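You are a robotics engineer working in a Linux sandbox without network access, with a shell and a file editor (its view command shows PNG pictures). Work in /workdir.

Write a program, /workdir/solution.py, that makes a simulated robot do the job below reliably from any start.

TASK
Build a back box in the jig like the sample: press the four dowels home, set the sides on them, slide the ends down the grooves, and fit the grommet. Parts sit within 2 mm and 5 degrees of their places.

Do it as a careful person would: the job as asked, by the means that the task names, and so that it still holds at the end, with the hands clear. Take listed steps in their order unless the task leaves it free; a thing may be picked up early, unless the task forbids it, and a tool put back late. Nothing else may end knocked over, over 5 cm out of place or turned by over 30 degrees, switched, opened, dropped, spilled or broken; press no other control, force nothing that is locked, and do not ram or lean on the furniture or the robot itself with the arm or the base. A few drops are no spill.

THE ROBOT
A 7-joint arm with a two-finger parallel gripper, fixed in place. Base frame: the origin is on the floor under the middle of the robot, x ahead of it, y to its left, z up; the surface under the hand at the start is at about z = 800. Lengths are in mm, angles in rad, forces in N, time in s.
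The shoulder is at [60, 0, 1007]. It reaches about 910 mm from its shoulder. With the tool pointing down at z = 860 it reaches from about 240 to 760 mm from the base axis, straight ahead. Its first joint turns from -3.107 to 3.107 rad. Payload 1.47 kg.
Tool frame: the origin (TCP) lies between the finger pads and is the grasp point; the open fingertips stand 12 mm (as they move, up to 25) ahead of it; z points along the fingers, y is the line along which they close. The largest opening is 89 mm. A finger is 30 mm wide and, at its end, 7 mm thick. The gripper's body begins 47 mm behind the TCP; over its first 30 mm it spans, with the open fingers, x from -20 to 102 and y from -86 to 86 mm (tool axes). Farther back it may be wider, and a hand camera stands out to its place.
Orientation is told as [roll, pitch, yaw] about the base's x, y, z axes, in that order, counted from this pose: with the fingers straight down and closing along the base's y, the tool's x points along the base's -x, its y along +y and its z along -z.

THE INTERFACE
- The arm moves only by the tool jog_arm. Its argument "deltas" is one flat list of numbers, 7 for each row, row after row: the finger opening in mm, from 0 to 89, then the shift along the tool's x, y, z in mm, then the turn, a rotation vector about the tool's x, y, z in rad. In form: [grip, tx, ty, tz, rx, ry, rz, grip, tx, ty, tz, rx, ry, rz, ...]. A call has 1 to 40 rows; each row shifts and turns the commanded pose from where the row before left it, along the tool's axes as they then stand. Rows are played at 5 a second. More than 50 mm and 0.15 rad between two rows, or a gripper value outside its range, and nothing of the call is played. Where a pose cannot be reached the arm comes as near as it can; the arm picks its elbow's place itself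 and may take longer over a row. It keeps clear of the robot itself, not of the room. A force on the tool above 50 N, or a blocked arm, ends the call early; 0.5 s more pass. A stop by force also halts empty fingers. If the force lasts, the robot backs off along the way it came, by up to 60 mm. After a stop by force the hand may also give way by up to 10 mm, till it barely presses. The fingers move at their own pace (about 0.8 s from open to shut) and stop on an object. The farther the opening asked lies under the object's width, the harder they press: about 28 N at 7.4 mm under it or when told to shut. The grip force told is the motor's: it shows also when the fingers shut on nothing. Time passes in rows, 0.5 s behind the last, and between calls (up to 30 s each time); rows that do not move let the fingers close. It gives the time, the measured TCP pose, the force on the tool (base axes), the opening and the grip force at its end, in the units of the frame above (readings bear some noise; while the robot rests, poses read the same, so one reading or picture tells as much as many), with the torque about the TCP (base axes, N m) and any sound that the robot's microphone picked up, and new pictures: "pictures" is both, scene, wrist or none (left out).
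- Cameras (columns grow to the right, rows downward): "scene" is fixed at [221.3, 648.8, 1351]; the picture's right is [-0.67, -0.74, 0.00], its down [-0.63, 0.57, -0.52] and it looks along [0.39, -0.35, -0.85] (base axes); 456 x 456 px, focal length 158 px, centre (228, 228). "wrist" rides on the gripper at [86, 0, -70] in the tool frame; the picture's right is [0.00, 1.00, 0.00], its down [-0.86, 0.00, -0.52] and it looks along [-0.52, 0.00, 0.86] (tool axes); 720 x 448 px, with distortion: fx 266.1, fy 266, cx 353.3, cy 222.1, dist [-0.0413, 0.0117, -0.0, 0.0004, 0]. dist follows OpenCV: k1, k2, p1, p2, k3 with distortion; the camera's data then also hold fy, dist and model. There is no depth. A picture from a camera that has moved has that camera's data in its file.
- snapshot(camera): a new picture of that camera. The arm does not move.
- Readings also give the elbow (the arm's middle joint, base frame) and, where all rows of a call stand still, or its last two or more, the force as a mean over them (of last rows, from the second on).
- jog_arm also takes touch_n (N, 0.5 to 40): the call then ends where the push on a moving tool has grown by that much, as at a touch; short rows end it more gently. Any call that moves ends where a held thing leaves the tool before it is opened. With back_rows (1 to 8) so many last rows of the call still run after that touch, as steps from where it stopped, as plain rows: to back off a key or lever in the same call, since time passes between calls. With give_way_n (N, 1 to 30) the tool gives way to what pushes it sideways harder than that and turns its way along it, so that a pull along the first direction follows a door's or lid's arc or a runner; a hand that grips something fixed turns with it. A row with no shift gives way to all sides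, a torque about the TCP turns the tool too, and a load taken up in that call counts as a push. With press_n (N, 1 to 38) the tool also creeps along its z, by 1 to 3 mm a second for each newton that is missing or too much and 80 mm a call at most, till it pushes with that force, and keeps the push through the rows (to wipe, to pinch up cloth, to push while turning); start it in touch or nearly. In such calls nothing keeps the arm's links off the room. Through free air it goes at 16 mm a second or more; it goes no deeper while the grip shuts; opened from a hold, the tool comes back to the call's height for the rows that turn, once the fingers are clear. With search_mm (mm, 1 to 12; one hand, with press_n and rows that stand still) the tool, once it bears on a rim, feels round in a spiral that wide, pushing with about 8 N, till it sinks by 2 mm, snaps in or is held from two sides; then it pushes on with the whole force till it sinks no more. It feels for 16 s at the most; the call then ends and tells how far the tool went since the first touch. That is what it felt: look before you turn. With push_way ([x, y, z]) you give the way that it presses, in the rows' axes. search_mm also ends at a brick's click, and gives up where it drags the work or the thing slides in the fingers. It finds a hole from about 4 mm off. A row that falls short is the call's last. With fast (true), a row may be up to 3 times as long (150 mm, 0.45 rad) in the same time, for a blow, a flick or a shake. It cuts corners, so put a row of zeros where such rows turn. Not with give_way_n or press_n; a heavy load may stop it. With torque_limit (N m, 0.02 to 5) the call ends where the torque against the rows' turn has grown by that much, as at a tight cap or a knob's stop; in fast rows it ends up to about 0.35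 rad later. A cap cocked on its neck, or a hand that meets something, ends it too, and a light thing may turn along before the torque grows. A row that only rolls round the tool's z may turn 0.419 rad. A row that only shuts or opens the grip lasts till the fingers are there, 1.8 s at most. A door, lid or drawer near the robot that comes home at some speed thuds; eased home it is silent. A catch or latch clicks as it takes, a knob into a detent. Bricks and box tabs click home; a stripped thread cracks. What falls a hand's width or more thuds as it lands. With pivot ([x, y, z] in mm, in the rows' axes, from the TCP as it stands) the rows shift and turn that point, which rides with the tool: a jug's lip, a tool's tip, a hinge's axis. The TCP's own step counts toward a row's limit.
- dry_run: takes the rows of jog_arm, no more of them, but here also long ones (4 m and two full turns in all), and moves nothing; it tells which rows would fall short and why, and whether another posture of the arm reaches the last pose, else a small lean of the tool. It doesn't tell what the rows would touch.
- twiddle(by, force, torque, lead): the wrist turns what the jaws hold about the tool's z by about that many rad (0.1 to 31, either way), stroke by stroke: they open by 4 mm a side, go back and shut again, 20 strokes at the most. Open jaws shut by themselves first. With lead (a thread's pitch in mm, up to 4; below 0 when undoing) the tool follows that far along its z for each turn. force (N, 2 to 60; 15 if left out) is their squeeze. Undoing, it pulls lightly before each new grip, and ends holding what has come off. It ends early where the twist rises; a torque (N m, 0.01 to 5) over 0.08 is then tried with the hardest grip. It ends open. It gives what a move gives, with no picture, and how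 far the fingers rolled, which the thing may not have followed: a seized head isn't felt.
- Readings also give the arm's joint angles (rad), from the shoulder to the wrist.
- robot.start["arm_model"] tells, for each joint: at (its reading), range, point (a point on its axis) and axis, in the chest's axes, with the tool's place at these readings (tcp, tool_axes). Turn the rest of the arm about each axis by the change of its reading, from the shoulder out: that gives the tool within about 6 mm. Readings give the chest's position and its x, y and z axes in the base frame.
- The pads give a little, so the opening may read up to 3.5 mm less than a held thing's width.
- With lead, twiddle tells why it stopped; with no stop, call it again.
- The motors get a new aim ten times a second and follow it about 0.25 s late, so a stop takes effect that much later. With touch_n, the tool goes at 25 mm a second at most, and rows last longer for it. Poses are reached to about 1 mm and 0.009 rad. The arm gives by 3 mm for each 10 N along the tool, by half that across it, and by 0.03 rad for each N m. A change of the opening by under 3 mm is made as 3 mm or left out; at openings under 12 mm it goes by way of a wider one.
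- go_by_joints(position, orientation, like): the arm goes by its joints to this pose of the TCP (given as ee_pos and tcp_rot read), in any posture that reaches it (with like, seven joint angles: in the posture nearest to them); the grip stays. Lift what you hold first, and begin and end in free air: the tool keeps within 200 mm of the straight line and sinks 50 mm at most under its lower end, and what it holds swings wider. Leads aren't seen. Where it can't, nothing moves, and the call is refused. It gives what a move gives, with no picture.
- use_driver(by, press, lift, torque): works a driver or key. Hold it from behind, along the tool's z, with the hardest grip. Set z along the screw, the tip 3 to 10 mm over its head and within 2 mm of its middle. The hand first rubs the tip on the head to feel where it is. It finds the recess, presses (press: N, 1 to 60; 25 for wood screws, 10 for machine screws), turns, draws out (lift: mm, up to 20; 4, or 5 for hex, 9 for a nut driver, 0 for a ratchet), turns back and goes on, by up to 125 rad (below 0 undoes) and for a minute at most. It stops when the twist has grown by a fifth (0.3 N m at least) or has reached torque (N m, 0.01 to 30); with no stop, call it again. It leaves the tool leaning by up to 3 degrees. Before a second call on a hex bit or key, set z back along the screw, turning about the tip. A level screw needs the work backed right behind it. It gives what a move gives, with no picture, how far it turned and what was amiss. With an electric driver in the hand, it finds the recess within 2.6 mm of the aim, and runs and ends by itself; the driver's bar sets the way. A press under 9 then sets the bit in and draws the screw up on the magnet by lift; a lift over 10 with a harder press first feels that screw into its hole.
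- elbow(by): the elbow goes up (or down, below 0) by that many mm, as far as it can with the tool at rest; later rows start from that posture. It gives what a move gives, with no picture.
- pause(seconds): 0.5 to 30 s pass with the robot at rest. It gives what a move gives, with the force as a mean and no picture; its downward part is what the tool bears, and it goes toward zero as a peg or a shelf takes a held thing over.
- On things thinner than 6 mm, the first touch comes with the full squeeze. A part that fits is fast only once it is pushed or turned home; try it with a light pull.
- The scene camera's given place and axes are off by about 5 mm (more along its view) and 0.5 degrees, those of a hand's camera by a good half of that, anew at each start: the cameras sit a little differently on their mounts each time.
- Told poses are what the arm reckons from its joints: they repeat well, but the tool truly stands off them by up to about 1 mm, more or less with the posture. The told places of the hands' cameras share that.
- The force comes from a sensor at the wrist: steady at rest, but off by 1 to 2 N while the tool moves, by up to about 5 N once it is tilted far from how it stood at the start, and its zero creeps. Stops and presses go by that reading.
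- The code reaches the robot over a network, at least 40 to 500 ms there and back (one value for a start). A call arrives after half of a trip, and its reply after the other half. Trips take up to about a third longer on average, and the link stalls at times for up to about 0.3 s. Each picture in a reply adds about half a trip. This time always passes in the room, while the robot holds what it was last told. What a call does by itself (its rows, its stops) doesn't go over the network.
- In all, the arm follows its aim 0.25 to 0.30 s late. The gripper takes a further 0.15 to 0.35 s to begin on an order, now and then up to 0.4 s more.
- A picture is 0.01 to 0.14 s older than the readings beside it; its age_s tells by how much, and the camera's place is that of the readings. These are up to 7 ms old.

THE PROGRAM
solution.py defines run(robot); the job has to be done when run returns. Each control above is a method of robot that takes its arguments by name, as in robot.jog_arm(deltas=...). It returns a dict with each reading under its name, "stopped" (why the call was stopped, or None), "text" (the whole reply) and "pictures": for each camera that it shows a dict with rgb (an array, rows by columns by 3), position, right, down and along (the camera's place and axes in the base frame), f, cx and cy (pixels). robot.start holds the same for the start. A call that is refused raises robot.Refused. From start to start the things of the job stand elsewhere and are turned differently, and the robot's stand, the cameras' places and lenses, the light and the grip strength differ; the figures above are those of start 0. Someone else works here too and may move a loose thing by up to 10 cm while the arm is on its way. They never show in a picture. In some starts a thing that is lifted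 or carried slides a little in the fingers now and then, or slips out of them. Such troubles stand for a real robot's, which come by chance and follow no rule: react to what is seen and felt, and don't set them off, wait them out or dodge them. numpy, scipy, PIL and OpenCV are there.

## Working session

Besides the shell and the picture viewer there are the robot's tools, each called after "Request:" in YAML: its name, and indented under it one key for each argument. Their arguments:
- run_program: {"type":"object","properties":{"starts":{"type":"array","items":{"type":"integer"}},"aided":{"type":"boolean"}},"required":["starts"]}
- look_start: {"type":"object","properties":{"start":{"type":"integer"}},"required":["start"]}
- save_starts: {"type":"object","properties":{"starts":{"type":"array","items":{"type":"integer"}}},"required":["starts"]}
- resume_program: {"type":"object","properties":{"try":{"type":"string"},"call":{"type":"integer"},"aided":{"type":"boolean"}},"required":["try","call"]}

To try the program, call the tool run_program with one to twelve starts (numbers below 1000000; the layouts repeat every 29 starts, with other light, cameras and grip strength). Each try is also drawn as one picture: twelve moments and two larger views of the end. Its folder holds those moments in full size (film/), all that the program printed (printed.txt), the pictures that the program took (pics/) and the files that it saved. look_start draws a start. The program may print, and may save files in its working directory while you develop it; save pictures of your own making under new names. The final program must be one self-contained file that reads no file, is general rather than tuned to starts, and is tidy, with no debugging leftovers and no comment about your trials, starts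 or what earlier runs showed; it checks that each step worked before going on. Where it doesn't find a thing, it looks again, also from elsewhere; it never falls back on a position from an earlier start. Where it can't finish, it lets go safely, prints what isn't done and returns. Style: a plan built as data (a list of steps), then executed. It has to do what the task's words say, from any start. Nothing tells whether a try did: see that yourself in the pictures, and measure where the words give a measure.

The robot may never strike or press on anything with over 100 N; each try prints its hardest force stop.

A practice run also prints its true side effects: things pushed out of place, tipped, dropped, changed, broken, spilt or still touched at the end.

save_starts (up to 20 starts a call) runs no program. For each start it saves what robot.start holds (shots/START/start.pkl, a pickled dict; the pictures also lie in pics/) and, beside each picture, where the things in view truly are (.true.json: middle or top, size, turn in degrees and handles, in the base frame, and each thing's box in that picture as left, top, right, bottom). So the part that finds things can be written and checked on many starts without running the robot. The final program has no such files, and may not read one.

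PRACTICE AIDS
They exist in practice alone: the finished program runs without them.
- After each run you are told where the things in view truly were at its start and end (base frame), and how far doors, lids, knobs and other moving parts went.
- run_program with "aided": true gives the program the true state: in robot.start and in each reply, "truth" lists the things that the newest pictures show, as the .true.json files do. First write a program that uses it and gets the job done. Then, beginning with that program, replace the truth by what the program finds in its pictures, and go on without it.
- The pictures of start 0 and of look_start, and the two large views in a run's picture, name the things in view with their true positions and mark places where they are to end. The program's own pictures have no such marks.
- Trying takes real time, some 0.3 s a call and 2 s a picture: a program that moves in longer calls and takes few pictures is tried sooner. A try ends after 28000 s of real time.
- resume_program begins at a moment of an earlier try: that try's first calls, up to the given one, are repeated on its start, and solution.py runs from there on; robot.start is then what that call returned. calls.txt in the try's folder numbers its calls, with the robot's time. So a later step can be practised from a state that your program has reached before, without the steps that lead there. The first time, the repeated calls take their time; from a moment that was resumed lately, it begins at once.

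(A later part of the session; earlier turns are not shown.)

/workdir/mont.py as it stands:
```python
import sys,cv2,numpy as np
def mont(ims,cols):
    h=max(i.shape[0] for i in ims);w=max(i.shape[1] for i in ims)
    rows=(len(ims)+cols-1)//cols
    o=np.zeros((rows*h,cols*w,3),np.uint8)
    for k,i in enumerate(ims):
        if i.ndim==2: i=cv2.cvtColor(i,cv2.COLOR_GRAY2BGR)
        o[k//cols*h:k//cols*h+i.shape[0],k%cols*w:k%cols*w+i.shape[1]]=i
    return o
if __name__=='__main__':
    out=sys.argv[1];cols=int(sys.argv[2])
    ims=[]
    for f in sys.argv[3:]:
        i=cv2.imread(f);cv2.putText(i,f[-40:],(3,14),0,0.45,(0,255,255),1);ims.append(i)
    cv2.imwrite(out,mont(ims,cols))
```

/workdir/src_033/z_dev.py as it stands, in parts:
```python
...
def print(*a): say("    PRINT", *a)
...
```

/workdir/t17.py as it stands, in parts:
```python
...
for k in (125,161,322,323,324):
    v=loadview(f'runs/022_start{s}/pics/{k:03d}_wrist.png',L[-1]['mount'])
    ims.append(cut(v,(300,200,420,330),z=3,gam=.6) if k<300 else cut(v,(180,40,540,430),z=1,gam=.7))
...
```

View /workdir/runs/034_start141/film.png

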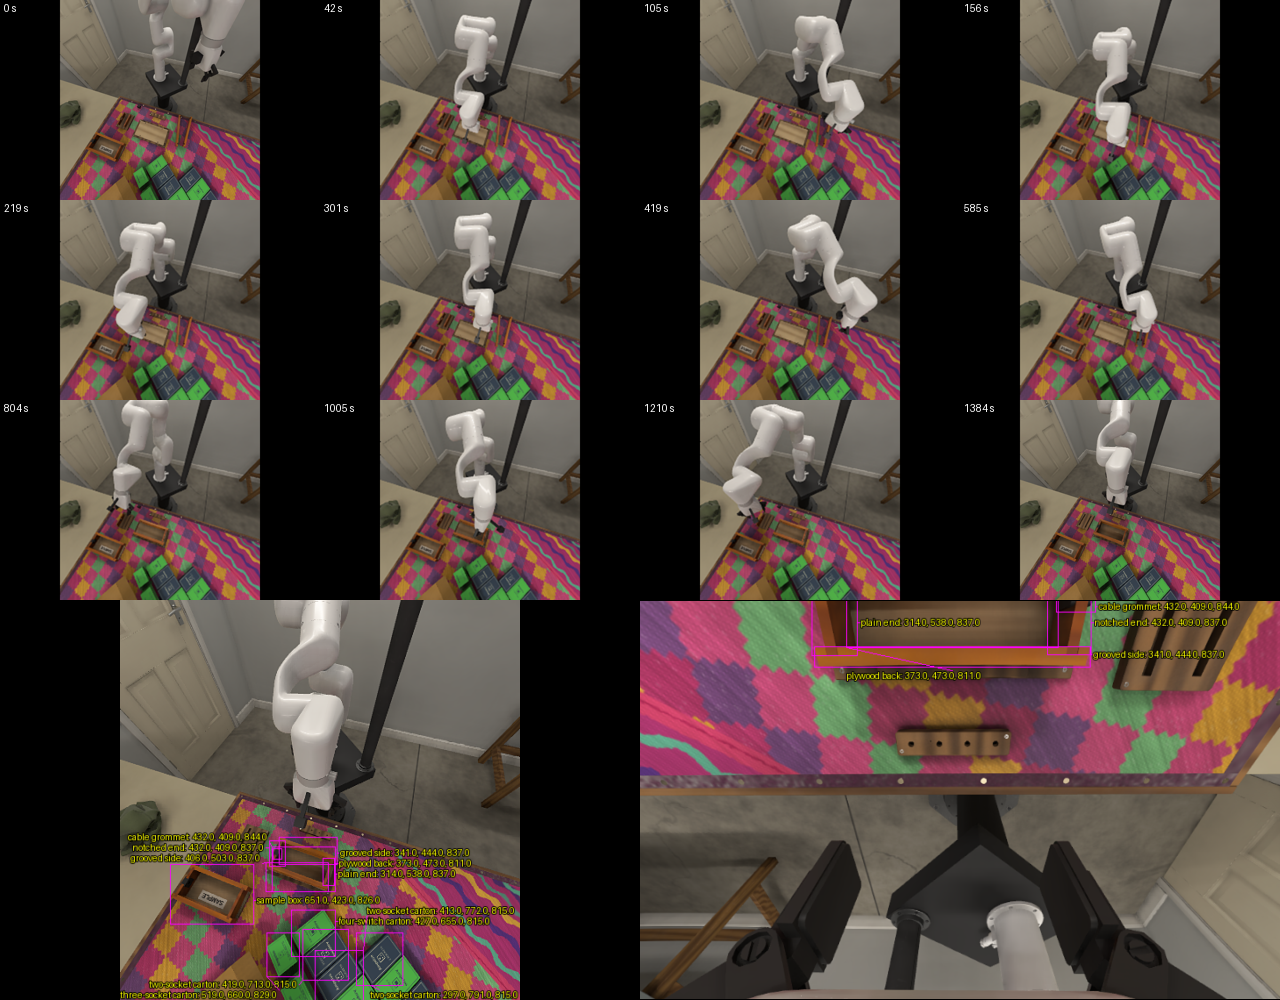

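Request:
run_program:
  starts: [152,153,154,155,156,157,158,159,160,161,162,163]

```text
start 152: the program ran to its end; ended at 705 s after 299 calls; force stops 0; side effects: none; picture: runs/040_start152/film.png
truly, at the start (base frame, mm): grooved side middle [336.0, 632.0, 821.0], turned 13.0 degrees; grooved side middle [196.0, 732.0, 821.0], turned 92.0 degrees; plain end middle [553.0, 356.0, 825.0], turned -52.0 degrees; notched end middle [583.0, 318.0, 825.0], turned -52.0 degrees; cable grommet middle [525.0, 211.0, 813.0], turned -65.0 degrees; wooden dowel middle [327.0, 466.0, 817.0], turned -52.0 degrees; wooden dowel middle [345.0, 442.0, 817.0], turned -52.0 degrees; wooden dowel middle [364.0, 418.0, 817.0], turned -52.0 degrees; wooden dowel middle [382.0, 395.0, 817.0], turned -52.0 degrees
truly, at the end (base frame, mm): grooved side middle [487.0, 535.0, 837.0], turned 129.0 degrees; grooved side middle [418.0, 480.0, 837.0], turned -52.0 degrees; plain end middle [398.0, 577.0, 837.0], turned -51.0 degrees; notched end middle [508.0, 439.0, 837.0], turned -51.0 degrees; cable grommet middle [507.0, 439.0, 844.0], turned -51.0 degrees; plywood back middle [453.0, 508.0, 811.0], turned -51.0 degrees; four-switch carton middle [520.0, 685.0, 815.0], turned 92.0 degrees; two-socket carton middle [518.0, 744.0, 815.0], turned 92.0 degrees; three-socket carton middle [613.0, 682.0, 829.0], turned -90.0 degrees; sample box middle [726.0, 436.0, 826.0], turned -52.0 degrees; two-socket carton middle [401.0, 830.0, 815.0], turned -88.0 degrees; two-socket carton middle [516.0, 803.0, 815.0], turned -88.0 degrees
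truly, parts that move: shipping carton lid turns from 0 (shut) to 170 (open) degrees: -0 at the start, -0 to -0 on the way, -0 at the end
The box is built.

start 153: the program ran to its end; ended at 1464 s after 469 calls; force stops 1, the hardest at 51 N; side effects: none; picture: runs/040_start153/film.png
truly, at the start (base frame, mm): grooved side middle [290.0, 632.0, 821.0], turned -118.0 degrees; grooved side middle [362.0, 550.0, 821.0], turned -146.0 degrees; plain end middle [655.0, 321.0, 825.0], turned -45.0 degrees; notched end middle [690.0, 288.0, 825.0], turned -45.0 degrees; cable grommet middle [665.0, 469.0, 813.0], turned 50.0 degrees; wooden dowel middle [417.0, 402.0, 817.0], turned -45.0 degrees; wooden dowel middle [439.0, 381.0, 817.0], turned -45.0 degrees; wooden dowel middle [460.0, 360.0, 817.0], turned -45.0 degrees; wooden dowel middle [481.0, 339.0, 817.0], turned -45.0 degrees; plywood back middle [537.0, 459.0, 811.0], turned -45.0 degrees
truly, at the end (base frame, mm): grooved side middle [506.0, 429.0, 837.0], turned -45.0 degrees; grooved side middle [568.0, 491.0, 837.0], turned 135.0 degrees; plain end middle [475.0, 522.0, 837.0], turned -45.0 degrees; notched end middle [600.0, 398.0, 837.0], turned -45.0 degrees; cable grommet middle [600.0, 398.0, 844.0], turned 135.0 degrees; plywood back middle [537.0, 460.0, 811.0], turned -45.0 degrees; four-switch carton middle [582.0, 643.0, 815.0], turned 99.0 degrees; two-socket carton middle [573.0, 702.0, 815.0], turned 99.0 degrees; three-socket carton middle [675.0, 652.0, 829.0], turned -83.0 degrees; sample box middle [817.0, 422.0, 826.0], turned -45.0 degrees; two-socket carton middle [447.0, 773.0, 815.0], turned -81.0 degrees; two-socket carton middle [564.0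, 760.0, 815.0], turned -80.0 degrees
truly, parts that move: shipping carton lid turns from 0 (shut) to 170 (open) degrees: -0 at the start, -0 to -0 on the way, -0 at the end
near side: stopped in row 6: the held thing left the tool; the commanded pose is now the measured one
near side: stopped in row 30: the held thing left the tool; the commanded pose is now the measured one
near side: stopped in row 18: the held thing left the tool; the commanded pose is now the measured one
The box is built.

start 154: the program ran to its end; ended at 580 s after 279 calls; force stops 1, the hardest at 50 N; side effects: none; picture: runs/040_start154/film.png
truly, at the start (base frame, mm): grooved side middle [135.0, 581.0, 821.0], turned 51.0 degrees; grooved side middle [-21.0, 731.0, 821.0], turned 80.0 degrees; plain end middle [364.0, 356.0, 825.0], turned -47.0 degrees; notched end middle [396.0, 321.0, 825.0], turned -47.0 degrees; cable grommet middle [384.0, 583.0, 813.0], turned -67.0 degrees; wooden dowel middle [129.0, 446.0, 817.0], turned -47.0 degrees; wooden dowel middle [150.0, 424.0, 817.0], turned -47.0 degrees; wooden dowel middle [170.0, 402.0, 817.0], turned -47.0 degrees; wooden dowel middle [190.0, 380.0, 817.0], turned -47.0 degrees; plywood back middle [251.0, 498.0, 811.0], turned -47.0 degrees
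truly, at the end (base frame, mm): grooved side middle [284.0, 529.0, 837.0], turned 133.0 degrees; grooved side middle [219.0, 469.0, 837.0], turned -47.0 degrees; plain end middle [191.0, 563.0, 837.0], turned -47.0 degrees; notched end middle [311.0, 434.0, 837.0], turned -47.0 degrees; cable grommet middle [311.0, 433.0, 844.0], turned -47.0 degrees; plywood back middle [251.0, 499.0, 811.0], turned -47.0 degrees; four-switch carton middle [304.0, 680.0, 815.0], turned 97.0 degrees; two-socket carton middle [297.0, 739.0, 815.0], turned 97.0 degrees; three-socket carton middle [396.0, 686.0, 829.0], turned -85.0 degrees; sample box middle [529.0, 450.0, 826.0], turned -47.0 degrees; two-socket carton middle [174.0, 816.0, 815.0], turned -83.0 degrees; two-socket carton middle [290.0, 798.0, 815.0], turned -83.0 degrees
truly, parts that move: shipping carton lid turns from 0 (shut) to 170 (open) degrees: -0 at the start, -0 to -0 on the way, -0 at the end
The box is built.

start 155: the program ran to its end; ended at 666 s after 270 calls; force stops 0; side effects: none; picture: runs/040_start155/film.png
truly, at the start (base frame, mm): grooved side middle [163.0, 604.0, 821.0], turned 69.0 degrees; grooved side middle [100.0, 697.0, 821.0], turned 29.0 degrees; plain end middle [491.0, 386.0, 825.0], turned -38.0 degrees; notched end middle [528.0, 357.0, 825.0], turned -38.0 degrees; cable grommet middle [448.0, 295.0, 813.0], turned 62.0 degrees; wooden dowel middle [245.0, 439.0, 817.0], turned -38.0 degrees; wooden dowel middle [269.0, 421.0, 817.0], turned -38.0 degrees; wooden dowel middle [292.0, 402.0, 817.0], turned -38.0 degrees; wooden dowel middle [316.0, 384.0, 817.0], turned -38.0 degrees; plywood back middle [358.0, 510.0, 811.0], turned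 -38.0 degrees; four-switch carton middle [382.0, 698.0, 815.0], turned 106.0 degrees
truly, at the end (base frame, mm): grooved side middle [384.0, 545.0, 837.0], turned 142.0 degrees; grooved side middle [330.0, 475.0, 837.0], turned -38.0 degrees; plain end middle [288.0, 564.0, 837.0], turned -38.0 degrees; notched end middle [426.0, 456.0, 837.0], turned -38.0 degrees; cable grommet middle [426.0, 456.0, 844.0], turned 142.0 degrees; plywood back middle [357.0, 510.0, 811.0], turned -38.0 degrees; four-switch carton middle [382.0, 698.0, 815.0], turned 106.0 degrees; two-socket carton middle [365.0, 755.0, 815.0], turned 105.0 degrees; three-socket carton middle [472.0, 717.0, 829.0], turned -76.0 degrees; sample box middle [640.0, 505.0, 826.0], turned -38.0 degrees; two-socket carton middle [232.0, 811.0, 815.0], turned -74.0 degrees; two-socket carton middle [350.0, 812.0, 815.0], turned -74.0 degrees
truly, parts that move: shipping carton lid turns from 0 (shut) to 170 (open) degrees: -0 at the start, -0 to -0 on the way, -0 at the end
The box is built.

start 156: the program ran to its end; ended at 665 s after 270 calls; force stops 0; side effects: none; picture: runs/040_start156/film.png
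truly, at the start (base frame, mm): grooved side middle [323.0, 554.0, 821.0], turned 58.0 degrees; grooved side middle [197.0, 651.0, 821.0], turned 83.0 degrees; plain end middle [598.0, 310.0, 825.0], turned -44.0 degrees; notched end middle [633.0, 276.0, 825.0], turned -44.0 degrees; cable grommet middle [679.0, 208.0, 813.0], turned 158.0 degrees; wooden dowel middle [359.0, 386.0, 817.0], turned -44.0 degrees; wooden dowel middle [380.0, 365.0, 817.0], turned -44.0 degrees; wooden dowel middle [402.0, 345.0, 817.0], turned -44.0 degrees; wooden dowel middle [424.0, 324.0, 817.0], turned -44.0 degrees
truly, at the end (base frame, mm): grooved side middle [508.0, 478.0, 837.0], turned 136.0 degrees; grooved side middle [447.0, 414.0, 837.0], turned -44.0 degrees; plain end middle [413.0, 506.0, 837.0], turned -44.0 degrees; notched end middle [541.0, 385.0, 837.0], turned -44.0 degrees; cable grommet middle [540.0, 385.0, 844.0], turned 136.0 degrees; plywood back middle [477.0, 446.0, 811.0], turned -44.0 degrees; four-switch carton middle [519.0, 630.0, 815.0], turned 100.0 degrees; two-socket carton middle [509.0, 688.0, 815.0], turned 100.0 degrees; three-socket carton middle [611.0, 641.0, 829.0], turned -82.0 degrees; sample box middle [758.0, 413.0, 826.0], turned -44.0 degrees; two-socket carton middle [381.0, 758.0, 815.0], turned -80.0 degrees; two-socket carton middle [499.0, 746.0, 815.0], turned -79.0 degrees
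truly, parts that move: shipping carton lid turns from 0 (shut) to 170 (open) degrees: -0 at the start, -0 to -0 on the way, -0 at the end
The box is built.

start 157: the program ran to its end; ended at 674 s after 282 calls; force stops 0; side effects: none; picture: runs/040_start157/film.png
truly, at the start (base frame, mm): grooved side middle [257.0, 588.0, 821.0], turned 55.0 degrees; grooved side middle [144.0, 714.0, 821.0], turned 41.0 degrees; plain end middle [532.0, 399.0, 825.0], turned -40.0 degrees; notched end middle [569.0, 368.0, 825.0], turned -40.0 degrees; cable grommet middle [392.0, 349.0, 813.0], turned -125.0 degrees; wooden dowel middle [289.0, 461.0, 817.0], turned -40.0 degrees; wooden dowel middle [312.0, 441.0, 817.0], turned -40.0 degrees; wooden dowel middle [335.0, 422.0, 817.0], turned -40.0 degrees; wooden dowel middle [357.0, 403.0, 817.0], turned -40.0 degrees; plywood back middle [404.0, 527.0, 811.0], turned -40.0 degrees
truly, at the end (base frame, mm): grooved side middle [432.0, 561.0, 837.0], turned 140.0 degrees; grooved side middle [375.0, 493.0, 837.0], turned -40.0 degrees; plain end middle [336.0, 584.0, 837.0], turned -40.0 degrees; notched end middle [471.0, 471.0, 837.0], turned -40.0 degrees; cable grommet middle [471.0, 471.0, 844.0], turned -40.0 degrees; plywood back middle [403.0, 527.0, 811.0], turned -40.0 degrees; four-switch carton middle [434.0, 714.0, 815.0], turned 104.0 degrees; two-socket carton middle [420.0, 772.0, 815.0], turned 103.0 degrees; three-socket carton middle [525.0, 731.0, 829.0], turned -78.0 degrees; sample box middle [685.0, 512.0, 826.0], turned -40.0 degrees; two-socket carton middle [288.0, 833.0, 815.0], turned -76.0 degrees
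truly, parts that move: shipping carton lid turns from 0 (shut) to 170 (open) degrees: -0 at the start, -0 to -0 on the way, -0 at the end
The box is built.

start 158: the program ran to its end; ended at 922 s after 347 calls; force stops 0; side effects: none; picture: runs/040_start158/film.png
truly, at the start (base frame, mm): grooved side middle [228.0, 585.0, 821.0], turned 46.0 degrees; grooved side middle [163.0, 650.0, 821.0], turned -132.0 degrees; plain end middle [546.0, 382.0, 825.0], turned -39.0 degrees; notched end middle [583.0, 352.0, 825.0], turned -39.0 degrees; cable grommet middle [427.0, 340.0, 813.0], turned -58.0 degrees; wooden dowel middle [301.0, 438.0, 817.0], turned -39.0 degrees; wooden dowel middle [324.0, 419.0, 817.0], turned -39.0 degrees; wooden dowel middle [348.0, 400.0, 817.0], turned -39.0 degrees; wooden dowel middle [371.0, 381.0, 817.0], turned -39.0 degrees; plywood back middle [414.0, 507.0, 811.0], turned -39.0 degrees; four-switch carton middle [441.0, 695.0, 815.0], turned 105.0 degrees
truly, at the end (base frame, mm): grooved side middle [442.0, 541.0, 837.0], turned 141.0 degrees; grooved side middle [386.0, 472.0, 837.0], turned -39.0 degrees; plain end middle [345.0, 562.0, 837.0], turned -39.0 degrees; notched end middle [482.0, 452.0, 837.0], turned -39.0 degrees; cable grommet middle [482.0, 452.0, 844.0], turned -39.0 degrees; plywood back middle [414.0, 507.0, 811.0], turned -39.0 degrees; four-switch carton middle [441.0, 695.0, 815.0], turned 105.0 degrees; two-socket carton middle [425.0, 751.0, 815.0], turned 105.0 degrees; three-socket carton middle [531.0, 713.0, 829.0], turned -77.0 degrees; sample box middle [696.0, 498.0, 826.0], turned -39.0 degrees; two-socket carton middle [293.0, 810.0, 815.0],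 turned -75.0 degrees; two-socket carton middle [410.0, 809.0, 815.0], turned -75.0 degrees
truly, parts that move: shipping carton lid turns from 0 (shut) to 170 (open) degrees: -0 at the start, -0 to -0 on the way, -0 at the end
dowel 3: the dowel 3 is not on its seat
grommet: the grommet is not where it was
The box is built.

start 159: the program ran to its end; ended at 637 s after 283 calls; force stops 0; side effects: none; picture: runs/040_start159/film.png
truly, at the start (base frame, mm): grooved side middle [301.0, 625.0, 821.0], turned -137.0 degrees; grooved side middle [202.0, 729.0, 821.0], turned -33.0 degrees; plain end middle [532.0, 388.0, 825.0], turned -47.0 degrees; notched end middle [565.0, 352.0, 825.0], turned -47.0 degrees; cable grommet middle [656.0, 339.0, 813.0], turned 121.0 degrees; wooden dowel middle [298.0, 479.0, 817.0], turned -47.0 degrees; wooden dowel middle [319.0, 457.0, 817.0], turned -47.0 degrees; wooden dowel middle [339.0, 435.0, 817.0], turned -47.0 degrees; wooden dowel middle [359.0, 413.0, 817.0], turned -47.0 degrees
truly, at the end (base frame, mm): grooved side middle [453.0, 560.0, 837.0], turned 133.0 degrees; grooved side middle [389.0, 500.0, 837.0], turned -47.0 degrees; plain end middle [361.0, 595.0, 837.0], turned -47.0 degrees; notched end middle [481.0, 466.0, 837.0], turned -47.0 degrees; cable grommet middle [481.0, 465.0, 844.0], turned 133.0 degrees; plywood back middle [421.0, 530.0, 811.0], turned -47.0 degrees; four-switch carton middle [474.0, 713.0, 815.0], turned 97.0 degrees; two-socket carton middle [467.0, 771.0, 815.0], turned 96.0 degrees; three-socket carton middle [566.0, 718.0, 829.0], turned -85.0 degrees; sample box middle [698.0, 481.0, 826.0], turned -47.0 degrees; two-socket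 carton middle [344.0, 848.0, 815.0], turned -83.0 degrees; two-socket carton middle [460.0, 830.0, 815.0], turned -83.0 degrees
truly, parts that move: shipping carton lid turns from 0 (shut) to 170 (open) degrees: -0 at the start, -0 to -0 on the way, -0 at the end
The box is built.

start 160: the program ran to its end; ended at 634 s after 279 calls; force stops 0; side effects: none; picture: runs/040_start160/film.png
truly, at the start (base frame, mm): grooved side middle [215.0, 767.0, 821.0], turned 149.0 degrees; grooved side middle [185.0, 603.0, 821.0], turned 168.0 degrees; plain end middle [531.0, 374.0, 825.0], turned -45.0 degrees; notched end middle [565.0, 340.0, 825.0], turned -45.0 degrees; cable grommet middle [639.0, 328.0, 813.0], turned 138.0 degrees; wooden dowel middle [315.0, 436.0, 817.0], turned -45.0 degrees; wooden dowel middle [336.0, 415.0, 817.0], turned -45.0 degrees; wooden dowel middle [357.0, 394.0, 817.0], turned -45.0 degrees
truly, at the end (base frame, mm): grooved side middle [384.0, 483.0, 837.0], turned -45.0 degrees; grooved side middle [446.0, 545.0, 837.0], turned 135.0 degrees; plain end middle [353.0, 577.0, 837.0], turned -45.0 degrees; notched end middle [477.0, 451.0, 837.0], turned -45.0 degrees; cable grommet middle [477.0, 451.0, 844.0], turned 135.0 degrees; plywood back middle [415.0, 514.0, 811.0], turned -45.0 degrees; four-switch carton middle [462.0, 697.0, 815.0], turned 99.0 degrees; two-socket carton middle [453.0, 755.0, 815.0], turned 98.0 degrees; three-socket carton middle [555.0, 705.0, 829.0], turned -83.0 degrees; sample box middle [694.0, 472.0, 826.0], turned -45.0 degrees; two-socket carton middle [329.0, 829.0, 815.0], turned -81.0 degrees; two-socket carton middle [445.0, 814.0, 815.0], turned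 -81.0 degrees
truly, parts that move: shipping carton lid turns from 0 (shut) to 170 (open) degrees: -0 at the start, -0 to -0 on the way, -0 at the end
grommet: the grommet is not where it was
The box is built.

start 161: the program ran to its end; ended at 658 s after 284 calls; force stops 0; side effects: none; picture: runs/040_start161/film.png
truly, at the start (base frame, mm): grooved side middle [450.0, 544.0, 821.0], turned -136.0 degrees; grooved side middle [317.0, 666.0, 821.0], turned 44.0 degrees; plain end middle [685.0, 293.0, 825.0], turned -49.0 degrees; notched end middle [717.0, 257.0, 825.0], turned -49.0 degrees; cable grommet middle [697.0, 168.0, 813.0], turned 129.0 degrees; wooden dowel middle [453.0, 390.0, 817.0], turned -49.0 degrees; wooden dowel middle [473.0, 368.0, 817.0], turned -49.0 degrees; wooden dowel middle [493.0, 345.0, 817.0], turned -49.0 degrees; wooden dowel middle [513.0, 323.0, 817.0], turned -49.0 degrees; plywood back middle [577.0, 439.0, 811.0], turned -49.0 degrees
truly, at the end (base frame, mm): grooved side middle [610.0, 468.0, 837.0], turned 131.0 degrees; grooved side middle [544.0, 410.0, 837.0], turned -49.0 degrees; plain end middle [519.0, 505.0, 837.0], turned -49.0 degrees; notched end middle [635.0, 373.0, 837.0], turned -49.0 degrees; cable grommet middle [635.0, 373.0, 844.0], turned 131.0 degrees; plywood back middle [577.0, 439.0, 811.0], turned -49.0 degrees; four-switch carton middle [635.0, 619.0, 815.0], turned 95.0 degrees; two-socket carton middle [629.0, 678.0, 815.0], turned 95.0 degrees; three-socket carton middle [728.0, 622.0, 829.0], turned -87.0 degrees; sample box middle [853.0, 382.0, 826.0], turned -49.0 degrees; two-socket carton middle [509.0, 758.0, 815.0], turned -85.0 degrees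; two-socket carton middle [625.0, 737.0, 815.0], turned -85.0 degrees
truly, parts that move: shipping carton lid turns from 0 (shut) to 170 (open) degrees: -0 at the start, -0 to -0 on the way, -0 at the end
near side: stopped in row 16: the held thing left the tool; the commanded pose is now the measured one
The box is built.

start 162: the program ran to its end; ended at 599 s after 278 calls; force stops 0; side effects: none; picture: runs/040_start162/film.png
truly, at the start (base frame, mm): grooved side middle [303.0, 695.0, 821.0], turned 42.0 degrees; grooved side middle [201.0, 673.0, 821.0], turned 37.0 degrees; plain end middle [564.0, 423.0, 825.0], turned -41.0 degrees; notched end middle [600.0, 391.0, 825.0], turned -41.0 degrees; cable grommet middle [446.0, 348.0, 813.0], turned 169.0 degrees; wooden dowel middle [322.0, 490.0, 817.0], turned -41.0 degrees; wooden dowel middle [344.0, 470.0, 817.0], turned -41.0 degrees; wooden dowel middle [367.0, 450.0, 817.0], turned -41.0 degrees; wooden dowel middle [389.0, 430.0, 817.0], turned -41.0 degrees; plywood back middle [438.0, 554.0, 811.0], turned -41.0 degrees
truly, at the end (base frame, mm): grooved side middle [467.0, 587.0, 837.0], turned 139.0 degrees; grooved side middle [409.0, 521.0, 837.0], turned -41.0 degrees; plain end middle [372.0, 612.0, 837.0], turned -41.0 degrees; notched end middle [504.0, 496.0, 837.0], turned -41.0 degrees; cable grommet middle [504.0, 496.0, 844.0], turned 139.0 degrees; plywood back middle [438.0, 554.0, 811.0], turned -41.0 degrees; four-switch carton middle [473.0, 740.0, 815.0], turned 103.0 degrees; two-socket carton middle [460.0, 798.0, 815.0], turned 102.0 degrees; three-socket carton middle [564.0, 755.0, 829.0], turned -79.0 degrees; sample box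 middle [719.0, 533.0, 826.0], turned -41.0 degrees; two-socket carton middle [330.0, 862.0, 815.0], turned -77.0 degrees; two-socket carton middle [448.0, 856.0, 815.0], turned -77.0 degrees
truly, parts that move: shipping carton lid turns from 0 (shut) to 170 (open) degrees: -0 at the start, -0 to -0 on the way, -0 at the end
The box is built.

start 163: the program ran to its end; ended at 618 s after 284 calls; force stops 0; side effects: none; picture: runs/040_start163/film.png
truly, at the start (base frame, mm): grooved side middle [388.0, 452.0, 821.0], turned 47.0 degrees; grooved side middle [308.0, 621.0, 821.0], turned 152.0 degrees; plain end middle [626.0, 221.0, 825.0], turned -52.0 degrees; notched end middle [656.0, 183.0, 825.0], turned -52.0 degrees; cable grommet middle [532.0, 212.0, 813.0], turned -146.0 degrees; wooden dowel middle [400.0, 329.0, 817.0], turned -52.0 degrees; wooden dowel middle [418.0, 306.0, 817.0], turned -52.0 degrees; wooden dowel middle [437.0, 282.0, 817.0], turned -52.0 degrees; wooden dowel middle [456.0, 259.0, 817.0], turned -52.0 degrees; plywood back middle [526.0, 372.0, 811.0], turned -52.0 degrees; four-switch carton middle [593.0, 549.0, 815.0], turned 93.0 degrees; two-socket carton middle [590.0, 608.0, 815.0], turned 92.0 degrees; two-socket carton middle [473.0, 694.0, 815.0], turned -87.0 degrees
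truly, at the end (base frame, mm): grooved side middle [561.0, 399.0, 837.0], turned 129.0 degrees; grooved side middle [492.0, 344.0, 837.0], turned -52.0 degrees; plain end middle [471.0, 440.0, 837.0], turned -51.0 degrees; notched end middle [582.0, 303.0, 837.0], turned -51.0 degrees; cable grommet middle [581.0, 303.0, 844.0], turned -51.0 degrees; plywood back middle [526.0, 371.0, 811.0], turned -51.0 degrees; four-switch carton middle [593.0, 549.0, 815.0], turned 93.0 degrees; two-socket carton middle [590.0, 608.0, 815.0], turned 92.0 degrees; three-socket carton middle [685.0, 547.0, 829.0], turned -90.0 degrees; sample box middle [799.0, 301.0, 826.0], turned -52.0 degrees; two-socket carton middle [473.0, 694.0, 815.0], turned -87.0 degrees; two-socket carton middle [588.0, 667.0, 815.0], turned -87.0 degrees
truly, parts that move: shipping carton lid turns from 0 (shut) to 170 (open) degrees: -0 at the start, -0 to -0 on the way, -0 at the end
The box is built.
```

```bash
cd /workdir && cp solution.py sol_040.py && rm -rf src_040 && cp -r src src_040 && python3 - <<'E'
import numpy as np
D={152:([453,508,-51],[487,535,129],[418,480,-52],[398,577,-51],[508,439,-51],[507,439,-51]),
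153:([537,460,-45],[568,491,135],[506,429,-45],[475,522,-45],[600,398,-45],[600,398,135]),
154:([251,499,-47],[284,529,133],[219,469,-47],[191,563,-47],[311,434,-47],[311,433,-47]),
155:([357,510,-38],[384,545,142],[330,475,-38],[288,564,-38],[426,456,-38],[426,456,142]),
156:([477,446,-44],[508,478,136],[447,414,-44],[413,506,-44],[541,385,-44],[540,385,136]),
157:([403,527,-40],[432,561,140],[375,493,-40],[336,584,-40],[471,471,-40],[471,471,-40]),
158:([414,507,-39],[442,541,141],[386,472,-39],[345,562,-39],[482,452,-39],[482,452,-39]),
159:([421,530,-47],[453,560,133],[389,500,-47],[361,595,-47],[481,466,-47],[481,465,133]),
160:([415,514,-45],[446,545,135],[384,483,-45],[353,577,-45],[477,451,-45],[477,451,135]),
161:([577,439,-49],[610,468,131],[544,410,-49],[519,505,-49],[635,373,-49],[635,373,131]),
162:([438,554,-41],[467,587,139],[409,521,-41],[372,612,-41],[504,496,-41],[504,496,139]),
163:([526,371,-51],[561,399,129],[492,344,-52],[471,440,-51],[582,303,-51],[581,303,-51])}
W=[(0,44),(0,-44),(-88,0),(88,0),(88,0)]
for s,(b,*P) in D.items():
    a=np.radians(b[2]);R=np.array([[np.cos(a),-np.sin(a)],[np.sin(a),np.cos(a)]])
    print(s,[round(float(np.linalg.norm((np.array(p[:2])-b[:2])@R-w)),1) for p,w in zip(P,W)],max(abs((p[2]-b[2]+90)%180-90) for p in P))
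E
ls runs/040_start158/pics | grep png | tr '\n' ' ' | sed 's/_wrist.png//g'
```

```text
152 [0.7, 0.9, 0.7, 0.7, 1.5] 1
153 [0.2, 0.2, 0.3, 0.8, 0.8] 0
154 [0.8, 0.2, 0.4, 0.6, 1.6] 0
155 [0.3, 0.3, 0.4, 0.4, 0.4] 0
156 [0.6, 0.7, 1.3, 0.7, 0.3] 0
157 [0.8, 0.4, 0.6, 0.8, 0.8] 0
158 [0.4, 0.9, 0.7, 0.5, 0.5] 0
159 [0.2, 0.2, 0.6, 0.4, 0.6] 0
160 [0.2, 0.2, 0.8, 0.8, 0.8] 0
161 [0.2, 0.2, 0.5, 0.5, 0.5] 0
162 [0.2, 0.2, 0.5, 0.5, 0.5] 0
163 [0.9, 0.7, 0.7, 0.7, 0.5] 1
000_scene.png 000 001 003 004 006 008 010 012 015 017 018 020 021 023 024 026 028 029 031 033 034 036 041 045 073 077 080 110 114 117 134 135 137 138 139 140 143 146 155 157 158 159 160 162 164 167 175 176 178 179 181 183 186 189 193 227 231 234 257 260 264 282 285 288 305 309 312 329 332 335 353 355 356 357 359 361 363 365 368 372 392 393 
```

```bash
cd /workdir && d=runs/040_start158/pics; python3 mont.py m158.png 2 $d/135_wrist.png $d/139_wrist.png $d/234_wrist.png $d/392_wrist.png
```

```text
(no output)
```

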